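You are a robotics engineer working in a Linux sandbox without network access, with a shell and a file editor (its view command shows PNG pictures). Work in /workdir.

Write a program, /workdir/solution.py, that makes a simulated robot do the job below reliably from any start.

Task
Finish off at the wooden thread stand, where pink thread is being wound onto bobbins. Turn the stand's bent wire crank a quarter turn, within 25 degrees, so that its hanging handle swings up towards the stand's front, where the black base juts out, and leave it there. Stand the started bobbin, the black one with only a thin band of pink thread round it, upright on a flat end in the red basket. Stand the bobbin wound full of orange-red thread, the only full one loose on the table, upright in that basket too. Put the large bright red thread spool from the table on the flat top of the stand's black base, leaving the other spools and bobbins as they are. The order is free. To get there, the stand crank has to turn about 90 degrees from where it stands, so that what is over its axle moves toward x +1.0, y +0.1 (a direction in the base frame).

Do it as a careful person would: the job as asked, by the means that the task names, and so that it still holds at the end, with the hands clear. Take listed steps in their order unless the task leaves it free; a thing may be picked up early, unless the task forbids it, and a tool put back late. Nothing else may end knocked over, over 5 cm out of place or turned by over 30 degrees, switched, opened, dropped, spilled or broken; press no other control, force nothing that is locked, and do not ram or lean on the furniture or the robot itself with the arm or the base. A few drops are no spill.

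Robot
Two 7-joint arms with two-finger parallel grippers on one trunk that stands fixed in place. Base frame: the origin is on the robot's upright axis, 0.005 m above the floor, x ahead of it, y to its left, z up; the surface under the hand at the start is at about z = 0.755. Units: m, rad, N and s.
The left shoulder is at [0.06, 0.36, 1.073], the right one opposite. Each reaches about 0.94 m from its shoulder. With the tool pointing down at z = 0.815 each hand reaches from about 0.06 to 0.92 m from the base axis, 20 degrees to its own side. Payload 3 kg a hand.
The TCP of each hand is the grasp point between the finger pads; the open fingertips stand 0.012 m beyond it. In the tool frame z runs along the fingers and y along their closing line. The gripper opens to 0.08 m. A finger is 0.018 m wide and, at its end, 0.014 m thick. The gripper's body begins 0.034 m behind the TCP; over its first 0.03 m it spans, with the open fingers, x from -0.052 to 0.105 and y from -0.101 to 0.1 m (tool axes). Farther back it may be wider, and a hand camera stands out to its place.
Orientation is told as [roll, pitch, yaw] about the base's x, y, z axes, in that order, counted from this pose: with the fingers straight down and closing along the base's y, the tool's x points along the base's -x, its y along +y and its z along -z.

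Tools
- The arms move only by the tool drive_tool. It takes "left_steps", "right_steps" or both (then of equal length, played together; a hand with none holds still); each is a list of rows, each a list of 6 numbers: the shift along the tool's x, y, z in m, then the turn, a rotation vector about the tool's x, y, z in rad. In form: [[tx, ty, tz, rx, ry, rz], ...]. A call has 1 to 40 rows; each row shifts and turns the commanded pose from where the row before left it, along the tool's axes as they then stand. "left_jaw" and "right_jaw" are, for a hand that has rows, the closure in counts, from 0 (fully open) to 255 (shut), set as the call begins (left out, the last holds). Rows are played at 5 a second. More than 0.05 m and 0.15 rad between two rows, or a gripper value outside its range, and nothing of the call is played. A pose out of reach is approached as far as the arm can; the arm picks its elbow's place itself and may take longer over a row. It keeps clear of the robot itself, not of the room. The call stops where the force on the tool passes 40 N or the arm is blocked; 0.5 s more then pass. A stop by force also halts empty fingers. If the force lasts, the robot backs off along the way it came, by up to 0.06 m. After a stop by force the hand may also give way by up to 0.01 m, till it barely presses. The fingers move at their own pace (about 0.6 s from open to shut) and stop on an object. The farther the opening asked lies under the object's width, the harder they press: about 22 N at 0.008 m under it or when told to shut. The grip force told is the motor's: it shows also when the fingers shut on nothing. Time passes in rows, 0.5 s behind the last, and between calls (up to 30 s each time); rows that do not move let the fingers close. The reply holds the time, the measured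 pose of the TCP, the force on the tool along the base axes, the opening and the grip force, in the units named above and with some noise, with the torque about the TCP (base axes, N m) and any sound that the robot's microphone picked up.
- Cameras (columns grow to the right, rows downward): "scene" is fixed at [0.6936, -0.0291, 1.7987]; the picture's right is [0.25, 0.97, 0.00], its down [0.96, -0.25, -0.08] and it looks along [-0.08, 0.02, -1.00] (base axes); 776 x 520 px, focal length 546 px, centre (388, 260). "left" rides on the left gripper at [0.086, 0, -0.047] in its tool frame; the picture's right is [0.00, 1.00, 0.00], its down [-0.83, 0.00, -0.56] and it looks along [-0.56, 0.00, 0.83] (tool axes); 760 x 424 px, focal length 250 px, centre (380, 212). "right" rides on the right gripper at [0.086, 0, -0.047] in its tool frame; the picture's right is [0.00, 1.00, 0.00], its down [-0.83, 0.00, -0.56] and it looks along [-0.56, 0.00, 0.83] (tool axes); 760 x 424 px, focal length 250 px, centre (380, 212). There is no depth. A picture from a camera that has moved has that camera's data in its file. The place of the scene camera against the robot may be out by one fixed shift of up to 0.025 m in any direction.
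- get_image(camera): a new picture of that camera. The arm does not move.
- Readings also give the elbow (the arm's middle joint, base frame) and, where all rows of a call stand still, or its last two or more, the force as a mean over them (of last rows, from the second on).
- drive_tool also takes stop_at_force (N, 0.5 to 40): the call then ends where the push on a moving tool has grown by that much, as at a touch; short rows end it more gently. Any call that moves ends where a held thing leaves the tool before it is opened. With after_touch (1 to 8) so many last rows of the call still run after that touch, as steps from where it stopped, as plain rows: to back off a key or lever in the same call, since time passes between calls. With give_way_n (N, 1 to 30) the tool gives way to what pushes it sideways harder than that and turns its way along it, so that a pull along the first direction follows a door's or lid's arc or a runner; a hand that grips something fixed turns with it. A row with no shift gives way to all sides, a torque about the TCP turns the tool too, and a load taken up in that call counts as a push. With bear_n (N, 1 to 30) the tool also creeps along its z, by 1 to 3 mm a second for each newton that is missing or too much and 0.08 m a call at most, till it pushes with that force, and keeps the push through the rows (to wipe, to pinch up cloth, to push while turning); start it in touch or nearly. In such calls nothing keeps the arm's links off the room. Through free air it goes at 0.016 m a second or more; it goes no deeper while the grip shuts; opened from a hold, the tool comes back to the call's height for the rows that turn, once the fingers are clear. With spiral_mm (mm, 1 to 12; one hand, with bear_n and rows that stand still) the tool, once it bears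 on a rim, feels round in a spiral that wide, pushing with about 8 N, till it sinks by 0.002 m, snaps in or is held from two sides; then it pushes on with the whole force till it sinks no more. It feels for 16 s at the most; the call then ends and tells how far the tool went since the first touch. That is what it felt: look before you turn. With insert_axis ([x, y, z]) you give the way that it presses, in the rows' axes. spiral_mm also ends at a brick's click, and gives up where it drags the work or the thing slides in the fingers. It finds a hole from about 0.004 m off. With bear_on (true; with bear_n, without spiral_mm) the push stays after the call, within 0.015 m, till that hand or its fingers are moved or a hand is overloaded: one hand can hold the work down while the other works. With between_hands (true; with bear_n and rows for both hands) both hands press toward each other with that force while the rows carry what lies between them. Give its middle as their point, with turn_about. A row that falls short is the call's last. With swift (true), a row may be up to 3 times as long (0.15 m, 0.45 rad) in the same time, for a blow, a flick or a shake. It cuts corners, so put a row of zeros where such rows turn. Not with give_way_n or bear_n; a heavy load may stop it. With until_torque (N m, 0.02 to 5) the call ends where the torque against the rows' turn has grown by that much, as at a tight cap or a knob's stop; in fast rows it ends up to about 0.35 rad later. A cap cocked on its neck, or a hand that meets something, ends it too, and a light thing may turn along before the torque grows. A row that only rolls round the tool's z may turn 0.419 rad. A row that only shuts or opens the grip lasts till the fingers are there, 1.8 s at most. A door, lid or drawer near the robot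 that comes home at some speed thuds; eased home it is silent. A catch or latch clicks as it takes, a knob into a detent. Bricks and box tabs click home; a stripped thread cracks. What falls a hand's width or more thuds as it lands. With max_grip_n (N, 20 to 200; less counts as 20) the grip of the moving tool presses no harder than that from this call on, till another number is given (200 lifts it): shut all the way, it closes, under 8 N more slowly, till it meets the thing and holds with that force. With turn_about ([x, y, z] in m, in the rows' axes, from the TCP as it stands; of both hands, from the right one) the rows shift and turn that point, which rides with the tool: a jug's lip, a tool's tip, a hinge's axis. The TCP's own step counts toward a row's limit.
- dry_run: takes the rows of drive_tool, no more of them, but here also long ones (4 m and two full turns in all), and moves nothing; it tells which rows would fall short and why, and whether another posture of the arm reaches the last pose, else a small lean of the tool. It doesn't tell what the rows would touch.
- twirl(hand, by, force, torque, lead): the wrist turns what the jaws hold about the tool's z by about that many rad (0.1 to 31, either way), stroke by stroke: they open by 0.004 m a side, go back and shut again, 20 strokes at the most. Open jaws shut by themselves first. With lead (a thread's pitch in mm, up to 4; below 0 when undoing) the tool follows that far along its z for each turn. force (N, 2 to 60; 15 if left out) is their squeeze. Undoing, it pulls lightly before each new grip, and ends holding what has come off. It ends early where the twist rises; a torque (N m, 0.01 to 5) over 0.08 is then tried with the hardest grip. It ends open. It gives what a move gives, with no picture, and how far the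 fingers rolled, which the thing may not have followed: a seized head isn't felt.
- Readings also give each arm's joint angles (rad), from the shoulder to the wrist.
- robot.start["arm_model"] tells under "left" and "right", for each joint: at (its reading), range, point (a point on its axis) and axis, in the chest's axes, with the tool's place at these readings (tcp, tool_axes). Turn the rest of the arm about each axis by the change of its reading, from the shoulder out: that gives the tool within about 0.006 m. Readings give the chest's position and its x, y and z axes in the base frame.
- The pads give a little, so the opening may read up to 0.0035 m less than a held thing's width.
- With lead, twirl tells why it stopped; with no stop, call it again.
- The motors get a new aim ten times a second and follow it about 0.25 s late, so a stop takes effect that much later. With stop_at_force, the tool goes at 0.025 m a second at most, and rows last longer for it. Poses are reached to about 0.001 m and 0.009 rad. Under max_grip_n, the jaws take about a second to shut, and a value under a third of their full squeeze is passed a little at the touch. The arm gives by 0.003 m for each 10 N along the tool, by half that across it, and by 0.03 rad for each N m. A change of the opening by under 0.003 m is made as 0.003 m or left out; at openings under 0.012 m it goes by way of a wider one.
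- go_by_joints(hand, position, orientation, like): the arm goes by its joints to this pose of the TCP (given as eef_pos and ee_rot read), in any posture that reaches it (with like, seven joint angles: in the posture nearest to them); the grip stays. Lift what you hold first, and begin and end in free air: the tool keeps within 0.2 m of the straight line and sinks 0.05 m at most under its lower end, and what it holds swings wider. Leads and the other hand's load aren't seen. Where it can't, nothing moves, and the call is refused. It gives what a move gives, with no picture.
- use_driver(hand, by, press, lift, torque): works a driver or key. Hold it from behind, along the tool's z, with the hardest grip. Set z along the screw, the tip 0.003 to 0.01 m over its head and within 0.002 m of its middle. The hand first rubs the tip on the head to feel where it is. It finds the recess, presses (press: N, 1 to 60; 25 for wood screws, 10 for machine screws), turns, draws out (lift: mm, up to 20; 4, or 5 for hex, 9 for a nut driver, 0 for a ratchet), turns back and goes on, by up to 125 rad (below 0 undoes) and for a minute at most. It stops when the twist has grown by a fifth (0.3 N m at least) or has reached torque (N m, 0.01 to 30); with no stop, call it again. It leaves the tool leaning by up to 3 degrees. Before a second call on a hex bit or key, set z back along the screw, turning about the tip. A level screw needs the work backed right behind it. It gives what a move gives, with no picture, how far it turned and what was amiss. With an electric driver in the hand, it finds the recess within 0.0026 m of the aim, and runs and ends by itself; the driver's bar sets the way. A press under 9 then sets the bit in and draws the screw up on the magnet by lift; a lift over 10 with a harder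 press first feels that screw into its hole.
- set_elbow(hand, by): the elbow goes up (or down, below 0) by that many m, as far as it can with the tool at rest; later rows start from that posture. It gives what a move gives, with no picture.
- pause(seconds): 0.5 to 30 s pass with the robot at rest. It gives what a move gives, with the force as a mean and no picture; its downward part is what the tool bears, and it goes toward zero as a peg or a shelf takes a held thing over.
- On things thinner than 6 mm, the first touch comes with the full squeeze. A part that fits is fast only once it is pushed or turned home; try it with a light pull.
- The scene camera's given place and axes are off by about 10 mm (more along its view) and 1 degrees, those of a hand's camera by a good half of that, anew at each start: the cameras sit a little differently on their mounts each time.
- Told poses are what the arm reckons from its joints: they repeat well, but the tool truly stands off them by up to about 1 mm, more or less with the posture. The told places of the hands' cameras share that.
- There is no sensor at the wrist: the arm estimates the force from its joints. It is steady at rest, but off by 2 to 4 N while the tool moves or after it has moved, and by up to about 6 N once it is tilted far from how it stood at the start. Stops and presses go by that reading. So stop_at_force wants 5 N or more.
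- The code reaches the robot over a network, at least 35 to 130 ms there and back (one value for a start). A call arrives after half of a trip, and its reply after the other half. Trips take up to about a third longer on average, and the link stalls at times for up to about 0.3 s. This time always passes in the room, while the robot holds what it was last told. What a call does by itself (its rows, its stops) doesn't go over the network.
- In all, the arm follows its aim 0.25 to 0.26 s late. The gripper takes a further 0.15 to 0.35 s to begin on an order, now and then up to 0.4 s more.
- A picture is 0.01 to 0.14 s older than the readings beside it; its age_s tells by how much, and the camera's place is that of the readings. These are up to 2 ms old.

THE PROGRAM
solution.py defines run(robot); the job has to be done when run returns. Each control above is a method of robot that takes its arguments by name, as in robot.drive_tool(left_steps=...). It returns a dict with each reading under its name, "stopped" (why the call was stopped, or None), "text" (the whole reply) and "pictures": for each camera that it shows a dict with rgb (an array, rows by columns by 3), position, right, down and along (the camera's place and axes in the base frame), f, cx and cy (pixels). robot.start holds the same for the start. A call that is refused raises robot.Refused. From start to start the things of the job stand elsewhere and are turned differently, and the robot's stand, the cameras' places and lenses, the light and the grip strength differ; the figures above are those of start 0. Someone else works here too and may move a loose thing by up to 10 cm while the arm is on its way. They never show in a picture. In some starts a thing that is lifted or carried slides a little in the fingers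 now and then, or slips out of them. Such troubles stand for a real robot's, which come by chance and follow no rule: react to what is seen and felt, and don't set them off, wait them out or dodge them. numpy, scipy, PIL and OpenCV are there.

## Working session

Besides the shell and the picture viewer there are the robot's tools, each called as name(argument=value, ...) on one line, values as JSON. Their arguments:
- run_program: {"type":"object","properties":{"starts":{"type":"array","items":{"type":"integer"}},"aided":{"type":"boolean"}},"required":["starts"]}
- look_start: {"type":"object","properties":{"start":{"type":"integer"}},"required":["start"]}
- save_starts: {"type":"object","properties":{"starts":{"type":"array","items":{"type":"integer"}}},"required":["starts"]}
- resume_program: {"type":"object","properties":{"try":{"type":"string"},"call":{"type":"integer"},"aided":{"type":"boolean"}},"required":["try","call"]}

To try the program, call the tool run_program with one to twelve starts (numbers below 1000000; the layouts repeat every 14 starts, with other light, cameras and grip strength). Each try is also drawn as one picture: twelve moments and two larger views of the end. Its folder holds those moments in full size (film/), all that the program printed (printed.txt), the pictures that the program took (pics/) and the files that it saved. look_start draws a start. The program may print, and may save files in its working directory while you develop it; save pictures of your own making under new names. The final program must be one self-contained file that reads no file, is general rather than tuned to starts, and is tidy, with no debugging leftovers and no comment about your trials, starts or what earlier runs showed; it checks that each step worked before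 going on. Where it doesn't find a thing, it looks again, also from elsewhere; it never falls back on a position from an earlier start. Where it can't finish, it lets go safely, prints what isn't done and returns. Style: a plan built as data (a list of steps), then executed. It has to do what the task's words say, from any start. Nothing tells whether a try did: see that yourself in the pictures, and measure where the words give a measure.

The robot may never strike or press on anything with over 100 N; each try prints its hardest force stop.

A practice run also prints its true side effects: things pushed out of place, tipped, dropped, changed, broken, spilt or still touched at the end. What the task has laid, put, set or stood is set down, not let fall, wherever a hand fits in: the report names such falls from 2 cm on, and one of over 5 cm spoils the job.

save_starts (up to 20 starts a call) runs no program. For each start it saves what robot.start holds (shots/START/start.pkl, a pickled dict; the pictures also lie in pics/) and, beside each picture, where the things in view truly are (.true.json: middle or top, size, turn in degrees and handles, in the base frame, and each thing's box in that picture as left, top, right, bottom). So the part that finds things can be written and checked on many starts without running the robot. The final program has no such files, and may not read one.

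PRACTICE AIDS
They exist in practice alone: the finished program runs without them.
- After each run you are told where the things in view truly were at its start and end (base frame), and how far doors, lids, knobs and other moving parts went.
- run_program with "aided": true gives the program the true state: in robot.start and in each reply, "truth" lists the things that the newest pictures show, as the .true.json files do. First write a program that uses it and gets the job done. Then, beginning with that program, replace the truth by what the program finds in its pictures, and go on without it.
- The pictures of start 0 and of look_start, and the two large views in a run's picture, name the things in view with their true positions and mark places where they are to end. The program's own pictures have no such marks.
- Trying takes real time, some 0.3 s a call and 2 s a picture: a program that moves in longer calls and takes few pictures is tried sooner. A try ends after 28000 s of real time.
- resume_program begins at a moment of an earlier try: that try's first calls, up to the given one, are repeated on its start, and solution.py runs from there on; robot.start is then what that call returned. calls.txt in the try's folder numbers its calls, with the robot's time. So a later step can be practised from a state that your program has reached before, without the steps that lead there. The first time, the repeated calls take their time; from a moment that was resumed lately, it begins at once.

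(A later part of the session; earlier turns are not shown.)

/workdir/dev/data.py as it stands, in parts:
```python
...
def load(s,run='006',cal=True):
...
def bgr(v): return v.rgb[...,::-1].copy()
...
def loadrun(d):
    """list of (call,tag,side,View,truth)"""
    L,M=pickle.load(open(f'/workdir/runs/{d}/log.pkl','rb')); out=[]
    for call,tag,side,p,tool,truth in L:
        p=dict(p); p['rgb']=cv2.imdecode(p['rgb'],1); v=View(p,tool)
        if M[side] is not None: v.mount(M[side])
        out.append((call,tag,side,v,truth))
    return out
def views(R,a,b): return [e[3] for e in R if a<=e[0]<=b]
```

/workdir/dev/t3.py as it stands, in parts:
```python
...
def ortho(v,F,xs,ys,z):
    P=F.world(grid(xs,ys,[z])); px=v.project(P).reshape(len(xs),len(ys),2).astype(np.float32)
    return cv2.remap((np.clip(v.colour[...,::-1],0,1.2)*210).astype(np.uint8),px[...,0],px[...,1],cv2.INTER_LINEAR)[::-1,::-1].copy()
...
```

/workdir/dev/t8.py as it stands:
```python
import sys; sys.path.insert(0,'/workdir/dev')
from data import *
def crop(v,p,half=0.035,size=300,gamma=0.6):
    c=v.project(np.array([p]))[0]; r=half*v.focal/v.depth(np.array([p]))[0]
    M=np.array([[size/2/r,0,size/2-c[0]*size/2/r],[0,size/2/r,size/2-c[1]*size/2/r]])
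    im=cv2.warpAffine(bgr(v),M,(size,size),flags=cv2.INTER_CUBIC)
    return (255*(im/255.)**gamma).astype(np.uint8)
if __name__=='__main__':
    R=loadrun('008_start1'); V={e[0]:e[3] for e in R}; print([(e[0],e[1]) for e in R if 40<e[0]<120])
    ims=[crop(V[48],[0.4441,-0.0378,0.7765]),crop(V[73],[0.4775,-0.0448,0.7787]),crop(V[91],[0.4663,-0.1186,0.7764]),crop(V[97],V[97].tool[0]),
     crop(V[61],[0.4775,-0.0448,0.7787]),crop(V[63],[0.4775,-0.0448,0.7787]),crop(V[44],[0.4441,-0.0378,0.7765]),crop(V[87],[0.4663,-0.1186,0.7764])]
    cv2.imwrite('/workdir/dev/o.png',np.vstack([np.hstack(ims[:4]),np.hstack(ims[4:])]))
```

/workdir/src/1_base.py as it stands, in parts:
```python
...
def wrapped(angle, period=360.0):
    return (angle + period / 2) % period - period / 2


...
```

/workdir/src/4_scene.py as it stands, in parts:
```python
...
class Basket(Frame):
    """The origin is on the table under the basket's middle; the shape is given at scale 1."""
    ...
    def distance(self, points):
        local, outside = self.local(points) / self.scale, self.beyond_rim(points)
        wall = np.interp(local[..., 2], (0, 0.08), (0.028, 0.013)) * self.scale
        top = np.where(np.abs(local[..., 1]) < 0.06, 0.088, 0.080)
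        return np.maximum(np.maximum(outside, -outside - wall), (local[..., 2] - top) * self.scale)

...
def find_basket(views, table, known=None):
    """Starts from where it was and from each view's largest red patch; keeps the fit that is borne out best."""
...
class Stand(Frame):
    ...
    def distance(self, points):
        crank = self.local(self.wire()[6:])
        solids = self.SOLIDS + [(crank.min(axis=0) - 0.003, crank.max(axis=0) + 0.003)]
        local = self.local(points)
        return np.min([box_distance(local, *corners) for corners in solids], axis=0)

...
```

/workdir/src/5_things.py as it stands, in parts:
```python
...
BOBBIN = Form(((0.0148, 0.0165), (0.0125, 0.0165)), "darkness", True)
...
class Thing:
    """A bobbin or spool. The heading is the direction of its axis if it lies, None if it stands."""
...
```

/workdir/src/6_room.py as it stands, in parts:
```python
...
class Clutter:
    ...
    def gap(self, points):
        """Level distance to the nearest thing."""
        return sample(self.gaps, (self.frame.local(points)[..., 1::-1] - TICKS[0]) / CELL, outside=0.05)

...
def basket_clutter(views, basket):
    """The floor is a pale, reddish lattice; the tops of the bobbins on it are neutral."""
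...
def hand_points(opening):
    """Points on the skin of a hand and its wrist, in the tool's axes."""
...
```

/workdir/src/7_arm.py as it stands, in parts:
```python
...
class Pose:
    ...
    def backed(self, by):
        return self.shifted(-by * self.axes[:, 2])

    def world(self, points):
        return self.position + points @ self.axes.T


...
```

```bash
cd /workdir && grep -v "   name" runs/009_start1/trace.txt | cut -c1-220 | head -60; cat dev/t4.py dev/t3.py
```

```text
#17 t20 calibrate [8] -> [ 0.0074  0.003  -0.0014  0.0017 -0.0005  0.019 ] 
#34 t44 calibrate [8] -> [ 0.0033  0.003   0.002   0.001  -0.0006  0.007 ] 
#34 t44 find_basket [8] 0.7550 -> Basket([ 0.7403 -0.2628  0.7621],-9.1,0.977) 
#34 t44 find_stand [8] Basket([ 0.7403 -0.2628  0.7621],-9.1,0.977) -> Stand([ 0.9021 -0.0332  0.9757],-4.2,sw14.9) 
#34 t44   fit  (Stand([ 0.9012 -0.0332  0.976 ],-3.9,sw14.8),0.9922)
#34 t44 sight [16] [0.55 0.  ] 0.4500 -> {wound bobbin:T(B,[ 0.4434 -0.0369  0.7768],None,s0.971,sup1.00),large spool:T(S,[0.4976 0.0989 0.7814],-4,s0.963,sup1.00),started bobbin:T(B,[0.617  0.0094 0.7767],None,s0.974,su
#40 t60 find_basket [3] 0.7621 Basket([ 0.7403 -0.2628  0.7621],-9.1,0.977) -> Basket([ 0.7401 -0.2629  0.7617],-9.2,0.976) 
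#40 t60 inspect_basket -> [3] 
#44 t66 sight [2] [ 0.4434 -0.0369  0.7768] 0.2000 -> {wound bobbin:T(B,[ 0.4435 -0.0371  0.7767],None,s0.970,sup1.00),large spool:T(S,[0.4977 0.0991 0.7809],-4,s0.975,sup0.99),started bobbin:T(B,[0.6165 0.0093 0.7764],N
#44 t66 locate wound bobbin right -> (T(B,[ 0.4435 -0.0371  0.7767],None,s0.970,sup1.00),.) 
#45 t66 best_grasp right T(B,[ 0.4435 -0.0371  0.7767],None,s0.970,sup1.00) [20] -> P([ 0.4435 -0.0371  0.786 ],[ 0. 14.  0.]) 
#48 t69   fit /pick T(B,[ 0.4437 -0.0367  0.7768],None,s0.979,sup1.00)
#49 t72 feel right P([ 0.4437 -0.0367  0.786 ],[ 0. 14.  0.]) 0.0050 8 -> None [ 0.723  -0.3271 -0.135 ]
#50 t73 close_on right 0.0323 0.0060 -> None 0.0324
#51 t74 pick right wound bobbin T(B,[ 0.4435 -0.0371  0.7767],None,s0.970,sup1.00) P([ 0.4435 -0.0371  0.786 ],[ 0. 14.  0.]) -> None 
#52 t74 best_place right a(1722, 3) [13] a(1722, 13) a(1722, 13) -> P([ 0.6902 -0.2336  0.7894],[  0.   14.  -51.2]) room 0.0118 merit 0.0100
#53 t77 STOPPED stopped in row 1 (right hand): the held thing left the tool; the commanded pose is now the measured one
While trying to stand the wound bobbin in the basket: it slipped out of the fingers.
#61 t86 find_basket [3] 0.7621 Basket([ 0.7401 -0.2629  0.7617],-9.2,0.976) -> Basket([ 0.74   -0.263   0.7615],-9.2,0.976) 
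#61 t86 inspect_basket -> [3] 
#65 t92 sight [2] [ 0.4435 -0.0371  0.7767] 0.2000 -> {wound bobbin:T(B,[ 0.4621 -0.0433  0.7765],None,s0.965,sup1.00),large spool:T(S,[0.4976 0.0992 0.7806],-4,s0.976,sup1.00),started bobbin:T(B,[0.6169 0.0092 0.7763],N
#65 t92 locate wound bobbin right -> (T(B,[ 0.4621 -0.0433  0.7765],None,s0.965,sup1.00),.) 
#66 t92 best_grasp right T(B,[ 0.4621 -0.0433  0.7765],None,s0.965,sup1.00) [20] -> P([ 0.4621 -0.0433  0.7857],[ 0. 14.  0.]) 
#69 t95   fit /pick T(B,[ 0.4626 -0.0432  0.7766],None,s0.978,sup1.00)
#70 t98 feel right P([ 0.4626 -0.0432  0.7857],[ 0. 14.  0.]) 0.0050 8 -> None [-1.4043 -0.7899 -0.6422]
#71 t100 close_on right 0.0323 0.0060 -> None 0.0328
#72 t101 pick right wound bobbin T(B,[ 0.4621 -0.0433  0.7765],None,s0.965,sup1.00) P([ 0.4621 -0.0433  0.7857],[ 0. 14.  0.]) -> None 
#73 t101 best_place right a(1722, 3) [13] a(1722, 13) a(1722, 13) -> P([ 0.6881 -0.2333  0.789 ],[  0.   14.  -51.2]) room 0.0118 merit 0.0100
#74 t106 STOPPED stopped in row 12 (right hand): the held thing left the tool; the commanded pose is now the measured one
While trying to stand the wound bobbin in the basket: it slipped out of the fingers.
#81 t112 find_basket [3] 0.7621 Basket([ 0.74   -0.263   0.7615],-9.2,0.976) -> Basket([ 0.7401 -0.2629  0.7614],-9.1,0.976) 
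#81 t112 inspect_basket -> [3] 
#85 t118 sight [2] [ 0.4621 -0.0433  0.7765] 0.2000 -> {large spool:T(S,[0.4979 0.0993 0.7807],-5,s0.976,sup0.99),started bobbin:T(B,[0.6165 0.0094 0.7764],None,s0.962,sup1.00)} 
#107 t143 sight [10] [0.55 0.  ] 0.4500 -> {large spool:T(S,[0.4979 0.099  0.7814],-4,s0.962,sup1.00),started bobbin:T(B,[0.6167 0.0094 0.7767],None,s0.961,sup1.00)} 
While trying to stand the wound bobbin in the basket: the wound bobbin is nowhere in sight.
#107 t143 inspect_basket -> [3] 
#108 t152 STOPPED stopped in row 10 (right hand): the arm was blocked (forearm on something outside); the commanded pose is now the measured one
While trying to stand the wound bobbin in the basket: the right arm was held up.
#108 t152 inspect_basket -> [3] 
#129 t174 sight [10] [0.55 0.  ] 0.4500 -> {large spool:T(S,[0.4978 0.0989 0.7813],-4,s0.959,sup1.00),started bobbin:T(B,[0.617  0.0093 0.7763],None,s0.965,sup1.00)} 
While trying to stand the wound bobbin in the basket: the wound bobbin is nowhere in sight.
#129 t174 inspect_basket -> [3] 
#133 t185 sight [2] [0.617  0.0093 0.7763] 0.2000 -> {large spool:T(S,[0.4976 0.0994 0.781 ],-5,s0.991,sup0.89),started bobbin:T(B,[0.6171 0.0094 0.7767],None,s0.967,sup1.00)} 
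#133 t185 locate started bobbin right -> (T(B,[0.6171 0.0094 0.7767],None,s0.967,sup1.00),.) 
#134 t185 best_grasp right T(B,[0.6171 0.0094 0.7767],None,s0.967,sup1.00) [20] -> P([0.6171 0.0094 0.786 ],[ 0. 14.  0.]) 
#137 t189   fit /pick T(B,[0.6171 0.0097 0.7769],None,s0.976,sup1.00)
#138 t191 feel right P([0.6171 0.0097 0.786 ],[ 0. 14.  0.]) 0.0050 8 -> None [ 0.0618 -0.1219  0.2773]
#139 t193 close_on right 0.0322 0.0060 -> None 0.0322
#140 t194 pick right started bobbin T(B,[0.6171 0.0094 0.7767],None,s0.967,sup1.00) P([0.6171 0.0094 0.786 ],[ 0. 14.  0.]) -> None 
#141 t194 best_place right a(1722, 3) [13] a(1722, 13) a(1722, 13) -> P([ 0.6854 -0.2754  0.789 ],[ 0.  14.  32.9]) room 0.0118 merit 0.0100
#144 t201   fit  (Basket([ 0.7406 -0.2627  0.7614],-9.2,0.976),0.6899)
#146 t204 feel right P([ 0.6854 -0.2754  0.807 ],[ 0.  14.  32.9]) 0.0050 8 -> None [ 1.2236 -0.5721  0.273 ]
#147 t208 feel right P([ 0.6854 -0.2754  0.784 ],[ 0.  14.  32.9]) 0.0015 6 -> None [0.1236 0.1279 6.073 ]
#149 t211 set_down right P([ 0.6854 -0.2754  0.789 ],[ 0.  14.  32.9]) -> [ 0.6855 -0.2754  0.7809] 
#156 t218 find_basket [3] 0.7621 Basket([ 0.7401 -0.2629  0.7614],-9.1,0.976) -> Basket([ 0.7401 -0.2629  0.7617],-9.1,0.976) 
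#156 t218 inspect_basket -> [3] 
#156 t218   fit  T(B,[ 0.6854 -0.2756  0.7803],None,s0.968,sup1.00)
#160 t223 inspect_base -> (right,[2]) 
#164 t228 sight [2] [0.4976 0.0994 0.781 ] 0.2000 -> {large spool:T(S,[0.4976 0.0992 0.781 ],-5,s0.978,sup0.99)} 
#164 t228 locate large spool right -> (T(S,[0.4976 0.0992 0.781 ],-5,s0.978,sup0.99),.) 
from data import *
from t3 import ortho
ims=[]
def pic(v,c,z):
    im=ortho(v,c.frame,TICKS,TICKS,z-c.frame.origin[2]); im=cv2.resize(im,None,fx=2,fy=2,interpolation=cv2.INTER_CUBIC)
    m=cv2.resize(c.taken[::-1,::-1].astype(np.uint8),None,fx=2,fy=2,interpolation=cv2.INTER_NEAREST)
    cv2.drawContours(im,cv2.findContours(m,cv2.RETR_LIST,cv2.CHAIN_APPROX_NONE)[0],-1,(0,255,0),1); return im
rows=[[],[],[]]
for s in STARTS:
    D,T=load(s); V=D['right','over']; b=find_basket(V,0.755); st=find_stand(V,b)
    b2,su=b.refitted(D['right','basket'],(0.006,0.003),firmness=20); print(s,(b2.origin-b.origin)*1000,b2.yaw-b.yaw,su)
    c=basket_clutter(D['right','basket'],b2); rows[0].append(pic(D['right','basket'][0],c,b.floor)[110:350,70:330])
    c=base_clutter(D['left','base'],st); rows[1].append(pic(D['left','base'][0],c,st.base_top+0.009)[150:390,70:330])
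    p=np.array(T['started bobbin']['centre']); c=table_clutter(D['right','started bobbin'][:2],p,b.origin[2]); rows[2].append(cv2.resize(pic(D['right','started bobbin'][0],c,b.origin[2]+0.012),(260,260)))
mont(sum(rows[:2],[]),6,'m1.png')
from data import *
def ortho(v,F,xs,ys,z):
    P=F.world(grid(xs,ys,[z])); px=v.project(P).reshape(len(xs),len(ys),2).astype(np.float32)
    return cv2.remap((np.clip(v.colour[...,::-1],0,1.2)*210).astype(np.uint8),px[...,0],px[...,1],cv2.INTER_LINEAR)[::-1,::-1].copy()
if __name__=='__main__':
  ims=[]; im2=[]
  for s in STARTS:
    D,T=load(s); V=D['right','over']; b=find_basket(V,0.755); ck=T['stand crank']; yaw=np.degrees(np.arctan2(ck['axis'][0],-ck['axis'][1])); st=Stand(np.array(ck['pivot']),yaw,12.4)
    for v in D['right','basket']: ims.append(ortho(v,b,np.arange(-0.14,0.08,0.001),np.arange(-0.125,0.125,0.001),0.004))
    for v in [D['left','over'][4]]+D['left','base']: im2.append(ortho(v,st,np.arange(-0.16,0.03,0.001),np.arange(-0.125,0.125,0.001),-0.136+0.009))
  mont(ims+im2,6,'m1.png')
```

```bash
cd /workdir/dev && cat > t13.py <<'E'
from t8 import *
R=loadrun('009_start1')
A=views(R,35,40); B=views(R,75,81); print(len(A),len(B))
ims=[bgr(v)[:,130:630] for v in A+B]
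cv2.imwrite('/workdir/dev/o.png',np.vstack([np.hstack(ims[:3]),np.hstack(ims[3:])]))
E
python t13.py
```

```text
3 3
```

View /workdir/dev/o.png

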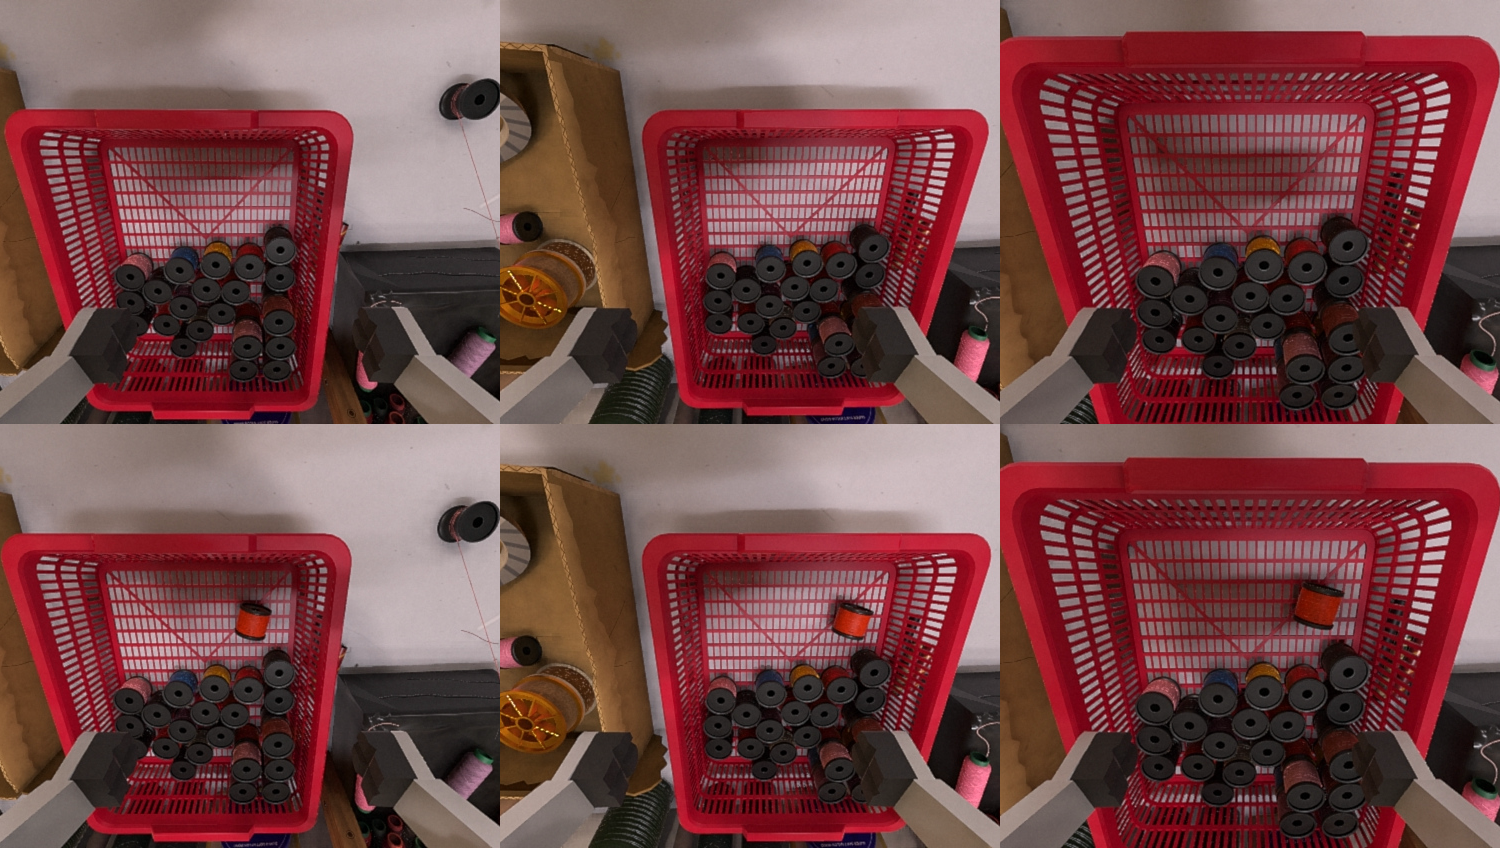

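```bash
cd /workdir/dev && cat > t14.py <<'E'
from t8 import *
from t3 import ortho
R=loadrun('009_start1')
A=views(R,35,40); b=Basket(np.array([0.7401,-0.2629,0.7617]),-9.2,0.976)
rows=[]
for z in (0.004+0.028,0.004+0.056):
    ims=[ortho(v,b,np.arange(-0.14,0.14,0.0007),np.arange(-0.125,0.125,0.0007),z) for v in A]
    ims=[(255*(i/255.)**0.6).astype(np.uint8) for i in ims]
    rows.append(np.hstack(ims+[np.mean(ims,axis=0).astype(np.uint8)]))
cv2.imwrite('/workdir/dev/o.png',np.vstack(rows))
E
python t14.py
```

```text
(no output)
```

View /workdir/dev/o.png

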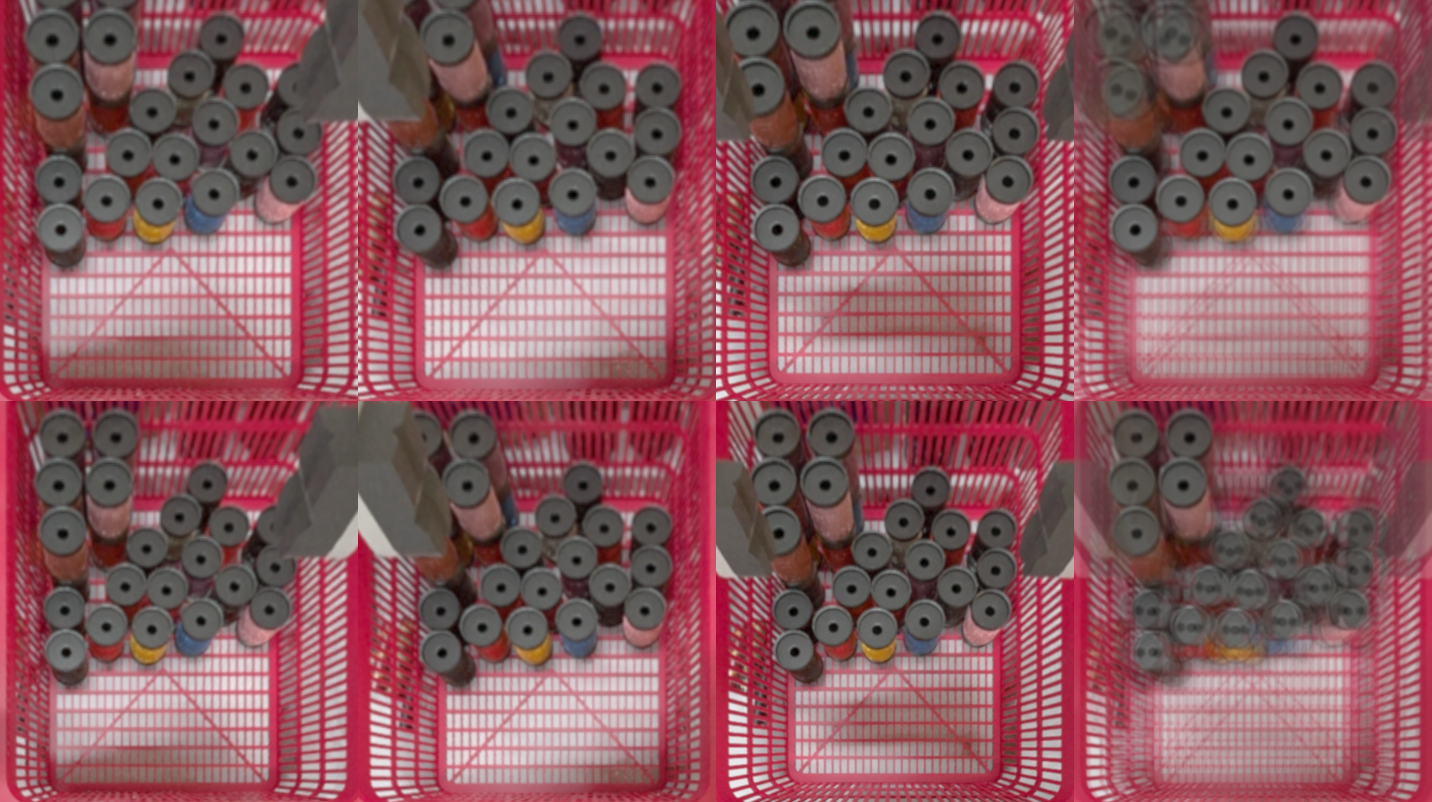

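```bash
cd /workdir/dev && cat > t14.py <<'E'
from t8 import *
from t3 import ortho
rows=[[],[]]
def add(A,b):
  for k,z in enumerate((0.004+0.028,0.004+0.056)):
    ims=[ortho(v,b,np.arange(-0.14,0.14,0.0012),np.arange(-0.125,0.125,0.0012),z) for v in A]
    ims=[(255*(i/255.)**0.6).astype(np.uint8) for i in ims]
    rows[k].append(np.mean(ims,axis=0).astype(np.uint8))
for s in range(1,7):
    R=loadrun(f'008_start{s}'); A=[e[3] for e in R if 'inspect_basket' in e[1]][:3]; V=[e[3] for e in R if e[2]=='right'][:8]
    add(A,find_basket(A,0.755,find_basket(V,0.755)))
for s in (0,7,8,9):
    D,T=load(s); b=find_basket(D['right','over'],0.755); add(D['right','basket'],b)
cv2.imwrite('/workdir/dev/o.png',np.vstack([np.hstack(rows[0][:5]),np.hstack(rows[1][:5]),np.hstack(rows[0][5:]),np.hstack(rows[1][5:])]))
E
python t14.py
```

```text
(no output)
```

View /workdir/dev/o.png

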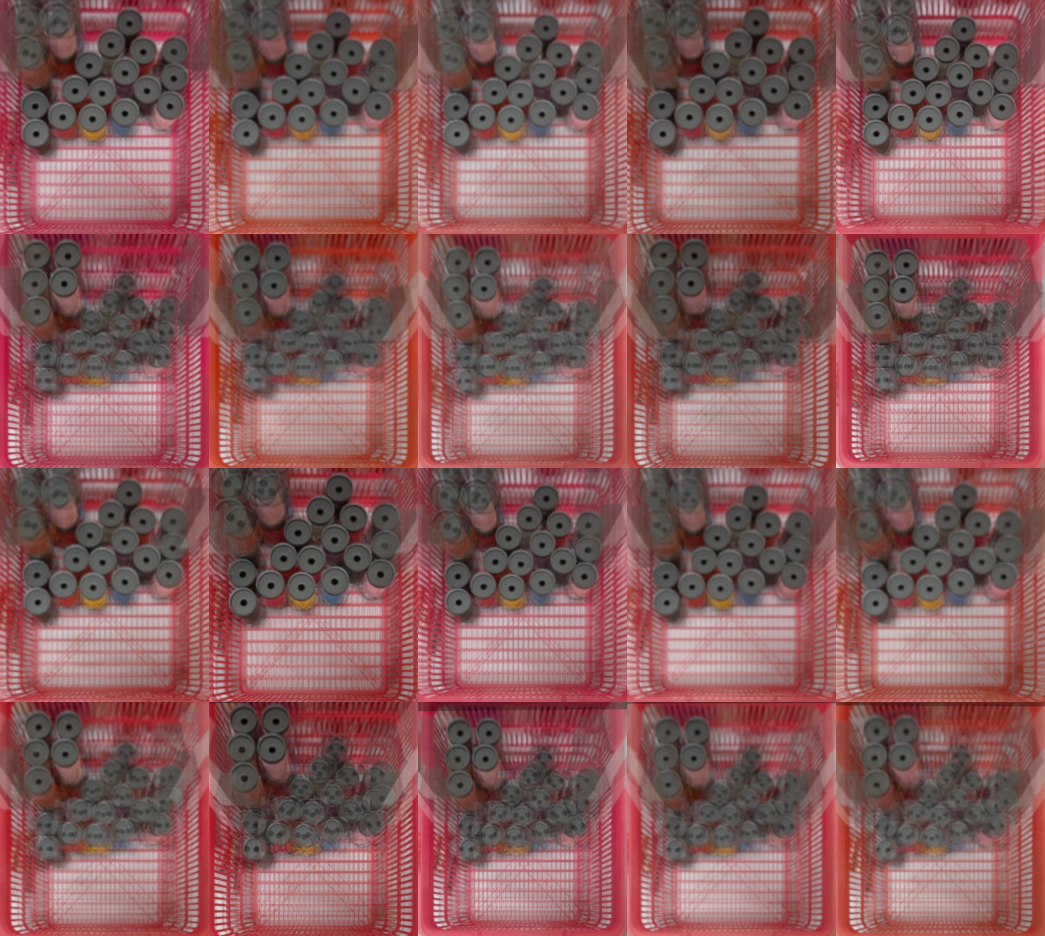

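```bash
cd /workdir/dev && cat > t15.py <<'E'
from t8 import *
R=loadrun('009_start1')
A=views(R,35,40); b=Basket(np.array([0.7401,-0.2629,0.7617]),-9.2,0.95)
cl=basket_clutter(A,b)
def clear(P): return np.min([b.distance(P),cl.distance(P),P[...,2]-b.floor],axis=0)
tilts=[(r,p) for r in (0,-12,12,-24,24) for p in (14,0,30,45,60,-20,-40)]
for rel in (None,0,45,90,135):
    print('heading',rel)
    for x in np.arange(-0.03,-0.115,-0.012):
        row=''
        for y in np.arange(0.078,-0.08,-0.013):
            th=Thing(BOBBIN,b.world([x,y,0.004+0.015]),None if rel is None else b.yaw+rel)
            if cl.gap(th.centre[None])[0]<0.013: row+='   . '; continue
            yaws=np.arange(0,360,15) if rel is None else th.heading+np.array([0,90,180,270])
            yaws=[w for w in yaws if abs(wrapped(w-50))<150]
            best=-1
            for play in (0.016,0.008):
              skin=hand_points(2*th.radius+play)
              for extra in (0,0.005):
                rise=(th.height-0.005 if rel is None else th.radius+0.002)+extra
                P=np.array([Pose(np.array([*th.centre[:2],b.floor+rise]),(r,p,w)).world(skin) for r,p in tilts for w in yaws])
                best=max(best,clear(P).min(axis=1).max())
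            row+=f'{best*1000:4.0f} '
        print(f'{x:.3f}',row)
E
time python t15.py
```

```text
heading None
-0.030    .    .   -1    0    .    .    .    3    8    8    8    9    7 
-0.042    .    .    3    4    8    9    8    9    8    8    7    9    7 
-0.054   -1    3    6    8    8   11   12   13    9    9    7    8    5 
-0.066   -1    2    6    8    8    9   10    9    9    8    7    7    4 
-0.078   -1    2    4    7    8    9    8    9    8    7    4    4    4 
-0.090   -1    1    4    6    8    8    7    8    8    6    4    2    2 
-0.102   -5    0    4    6    8    8    7    9    8    6    4    0   -6 
-0.114   -6   -0    1    1    1   -0   -0    2    3    3    3    0   -6 
heading 0
-0.030    .    .   -1   -1    .    .    .    0    1    1   -1    7    7 
-0.042    .    .   -1   -1    4    4    9    4    4    1    3    4    4 
-0.054   -1   -1    3    4    4    4    9    4    4    4    3    4    4 
-0.066   -1   -2   -1    1    4    4    9    4    4    1   -1   -2    1 
-0.078   -1   -2   -1    1    4    4    8    4    4    1   -1   -2   -1 
-0.090   -2   -2   -1    1    4    4    9    4    4    1   -1   -2   -2 
-0.102   -7   -2   -1    1    4    4    9    4    4    1   -1   -2   -7 
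-0.114   -6   -4   -1   -0   -0   -0    3   -0   -0   -0   -1   -4   -6 
heading 45
-0.030    .    .   -1   -1    .    .    .   -1    1    2    2    2   -5 
-0.042    .    .    0   -1    2    1    1    1    7    2    2    2   -5 
-0.054   -6   -1    0    3    7    8    8    8    7    4    2    2   -6 
-0.066   -8   -2   -1    1    2    2    4    4    4    2   -1   -2   -6 
-0.078   -7   -3   -1    1    2    2    2    2    2    2   -1   -3   -6 
-0.090   -7   -3   -3   -3    2   -1    2    3    3   -2   -2   -3   -6 
-0.102   -7   -4   -4   -3   -3   -1   -1   -1   -3   -3   -4   -4   -7 
-0.114   -8   -7   -7   -7   -7   -7   -7   -7   -7   -7   -7   -7   -8 
heading 90
-0.030    .    .   -1   -1    .    .    .    0    1    1   -1    7    7 
-0.042    .    .   -1   -1    4    4    9    4    4    1    3    4    4 
-0.054   -1   -1    3    4    4    4    9    4    4    4    3    4    4 
-0.066   -1   -2   -1    1    4    4    9    4    4    1   -1   -2    1 
-0.078   -1   -2   -1    1    4    4    8    4    4    1   -1   -2   -1 
-0.090   -2   -2   -1    1    4    4    9    4    4    1   -1   -2   -2 
-0.102   -7   -2   -1    1    4    4    9    4    4    1   -1   -2   -7 
-0.114   -6   -4   -1   -0   -0   -0    3   -0   -0   -0   -1   -4   -6 
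heading 135
-0.030    .    .   -1   -1    .    .    .   -1    1    2    2    2   -5 
-0.042    .    .    0   -1    2    1    1    1    7    2    2    2   -5 
-0.054   -6   -1    0    3    7    8    8    8    7    4    2    2   -6 
-0.066   -8   -2   -1    1    2    2    4    4    4    2   -1   -2   -6 
-0.078   -7   -3   -1    1    2    2    2    2    2    2   -1   -3   -6 
-0.090   -7   -3   -3   -3    2   -1    2    3    3   -2   -2   -3   -6 
-0.102   -7   -4   -4   -3   -3   -1   -1   -1   -3   -3   -4   -4   -7 
-0.114   -8   -7   -7   -7   -7   -7   -7   -7   -7   -7   -7   -7   -8 
real	0m25.244s
user	0m22.151s
sys	0m1.046s
```

```bash
cd /workdir/dev && cat > t15.py <<'E'
from t8 import *
R=loadrun('009_start1')
A=views(R,35,40); b=Basket(np.array([0.7401,-0.2629,0.7617]),-9.2,0.95)
cl=basket_clutter(A,b)
def clear(P): return np.min([b.distance(P),cl.distance(P),P[...,2]-b.floor],axis=0)
tilts=[(r,p) for r in (0,-8,8,-16,16,-24,24) for p in (14,0,30,45,-20)]
for rel in (None,0,22,45,67):
    print('heading',rel)
    for x in np.arange(-0.03,-0.115,-0.012):
        row=''
        for y in np.arange(0.078,-0.08,-0.013):
            th=Thing(BOBBIN,b.world([x,y,0.004+0.015]),None if rel is None else b.yaw+rel)
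            if cl.gap(th.centre[None])[0]<0.013: row+='   . '; continue
            if rel is None: opts=[(w,th.height+0.003,2*th.radius) for w in np.arange(0,360,15)]
            else: opts=[(th.heading+w,th.radius+0.008,2*th.radius) for w in (0,180)]+[(th.heading+w,2*th.radius+0.002,th.length) for w in (90,270)]
            opts=[o for o in opts if abs(wrapped(o[0]-50))<150]
            best=-1
            for w,rise,width in opts:
                skin=hand_points(width+0.008)
                tip=np.array([*th.centre[:2],b.floor+rise-0.012])
                P=np.array([Pose(tip,(r,p,w)).backed(0.012).world(skin) for r,p in tilts])
                best=max(best,clear(P).min(axis=1).max())
            row+=f'{best*1000:4.0f} '
        print(f'{x:.3f}',row)
E
time python t15.py
```

```text
heading None
-0.030    .    .   -0    1    .    .    .    5    7   10   10    7    9 
-0.042    .    .    3    3   10   12    8   12   12   10   11   11   10 
-0.054   -1    5   10   10   12   14   11   14   12   10   11    7    8 
-0.066    0    5   10   10   11   14   12   14   12   10   10    7    8 
-0.078    1    5    9   10   11   12   12   12   10   10    9    6    8 
-0.090   -1    5    9    9    9   12    8   12    8    8    8    5    6 
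-0.102   -2    5   10   10   10   12    7   12   10   10   10    5   -3 
-0.114   -6    4    4    4    6    6    4    5    5    5    5    4   -6 
heading 0
-0.030    .    .   -1   -1    .    .    .   -0   -1    1    2    8    9 
-0.042    .    .    0    0    7    7    9    7    7    2    7   12   10 
-0.054   -1    0    5    7    7    7    9    7    8    7    8   11    8 
-0.066    1    0    5    9    8    9    9    9    9    9    5    9    6 
-0.078    5    6    5    6    6    6    8    6    6    6    5    6    5 
-0.090    5    3    3    4    7    7    9    7    7    4    3    3    5 
-0.102   -1    0    2    2    7    7    9    7    7    2    2    0   -1 
-0.114   -4   -1    0    0    2    2    5    2    2    0    0   -1   -4 
heading 22
-0.030    .    .   -1   -1    .    .    .    2    6    2    2    3    6 
-0.042    .    .    0    0    3    7    8    7    6    2    3    8    6 
-0.054   -1    0    1    7    7    7    9    7    6    7    9    6    6 
-0.066   -1    1    4    6    9    7    9    9    9    9    9    6    6 
-0.078   -3    1    3    6    6    7    6    6    6    6    6    6    6 
-0.090   -5   -1    1    2    2    4    4    6    6    6    2    6    4 
-0.102   -5    0    2    2    2    4    4    5    1    2   -1   -1   -2 
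-0.114   -7   -3   -3   -2   -1   -1   -1   -1   -5   -5   -5   -7   -7 
heading 45
-0.030    .    .   -1   -0    .    .    .   -1   -1    5    2    3   -1 
-0.042    .    .    2    1    4    1    1   -1    6    5    3    7   -1 
-0.054   -1    0    1    5   12    8    9    8   12   10   10    7   -1 
-0.066   -1    0    3    9   10   14   11   13   11   11    6    6   -1 
-0.078   -4   -1    1    1    8    8    8    9    8   11    6    6   -1 
-0.090   -5   -3   -3    1    3    5    8    6    8   10    5    5   -0 
-0.102   -5   -3   -3    1    1    4    4    4    2    2    2    1   -3 
-0.114   -7   -7   -5   -5   -5   -2   -2   -2   -4   -4   -4   -5   -5 
heading 67
-0.030    .    .   -1    2    .    .    .   -1   -1   -1    5    4    2 
-0.042    .    .    3    5   10    9    5   -1    5    9    7    6    0 
-0.054   -1    2    5    7   13   15   10   10   12   11   10    6   -1 
-0.066   -1    6    7   11   12   11   10   15   11   11   10    6   -1 
-0.078   -1    5    9    9   10   10    9   12   12   12   10    5   -3 
-0.090   -4   -1    2    7   10   10    9   12   10    7    7    5   -4 
-0.102   -5   -3   -2    6    7    7    9   10   10    7    7    5   -4 
-0.114   -7   -5   -4   -4   -3    1    4    4    5    5    2    2   -6 
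real	0m10.891s
user	0m9.016s
sys	0m0.123s
```

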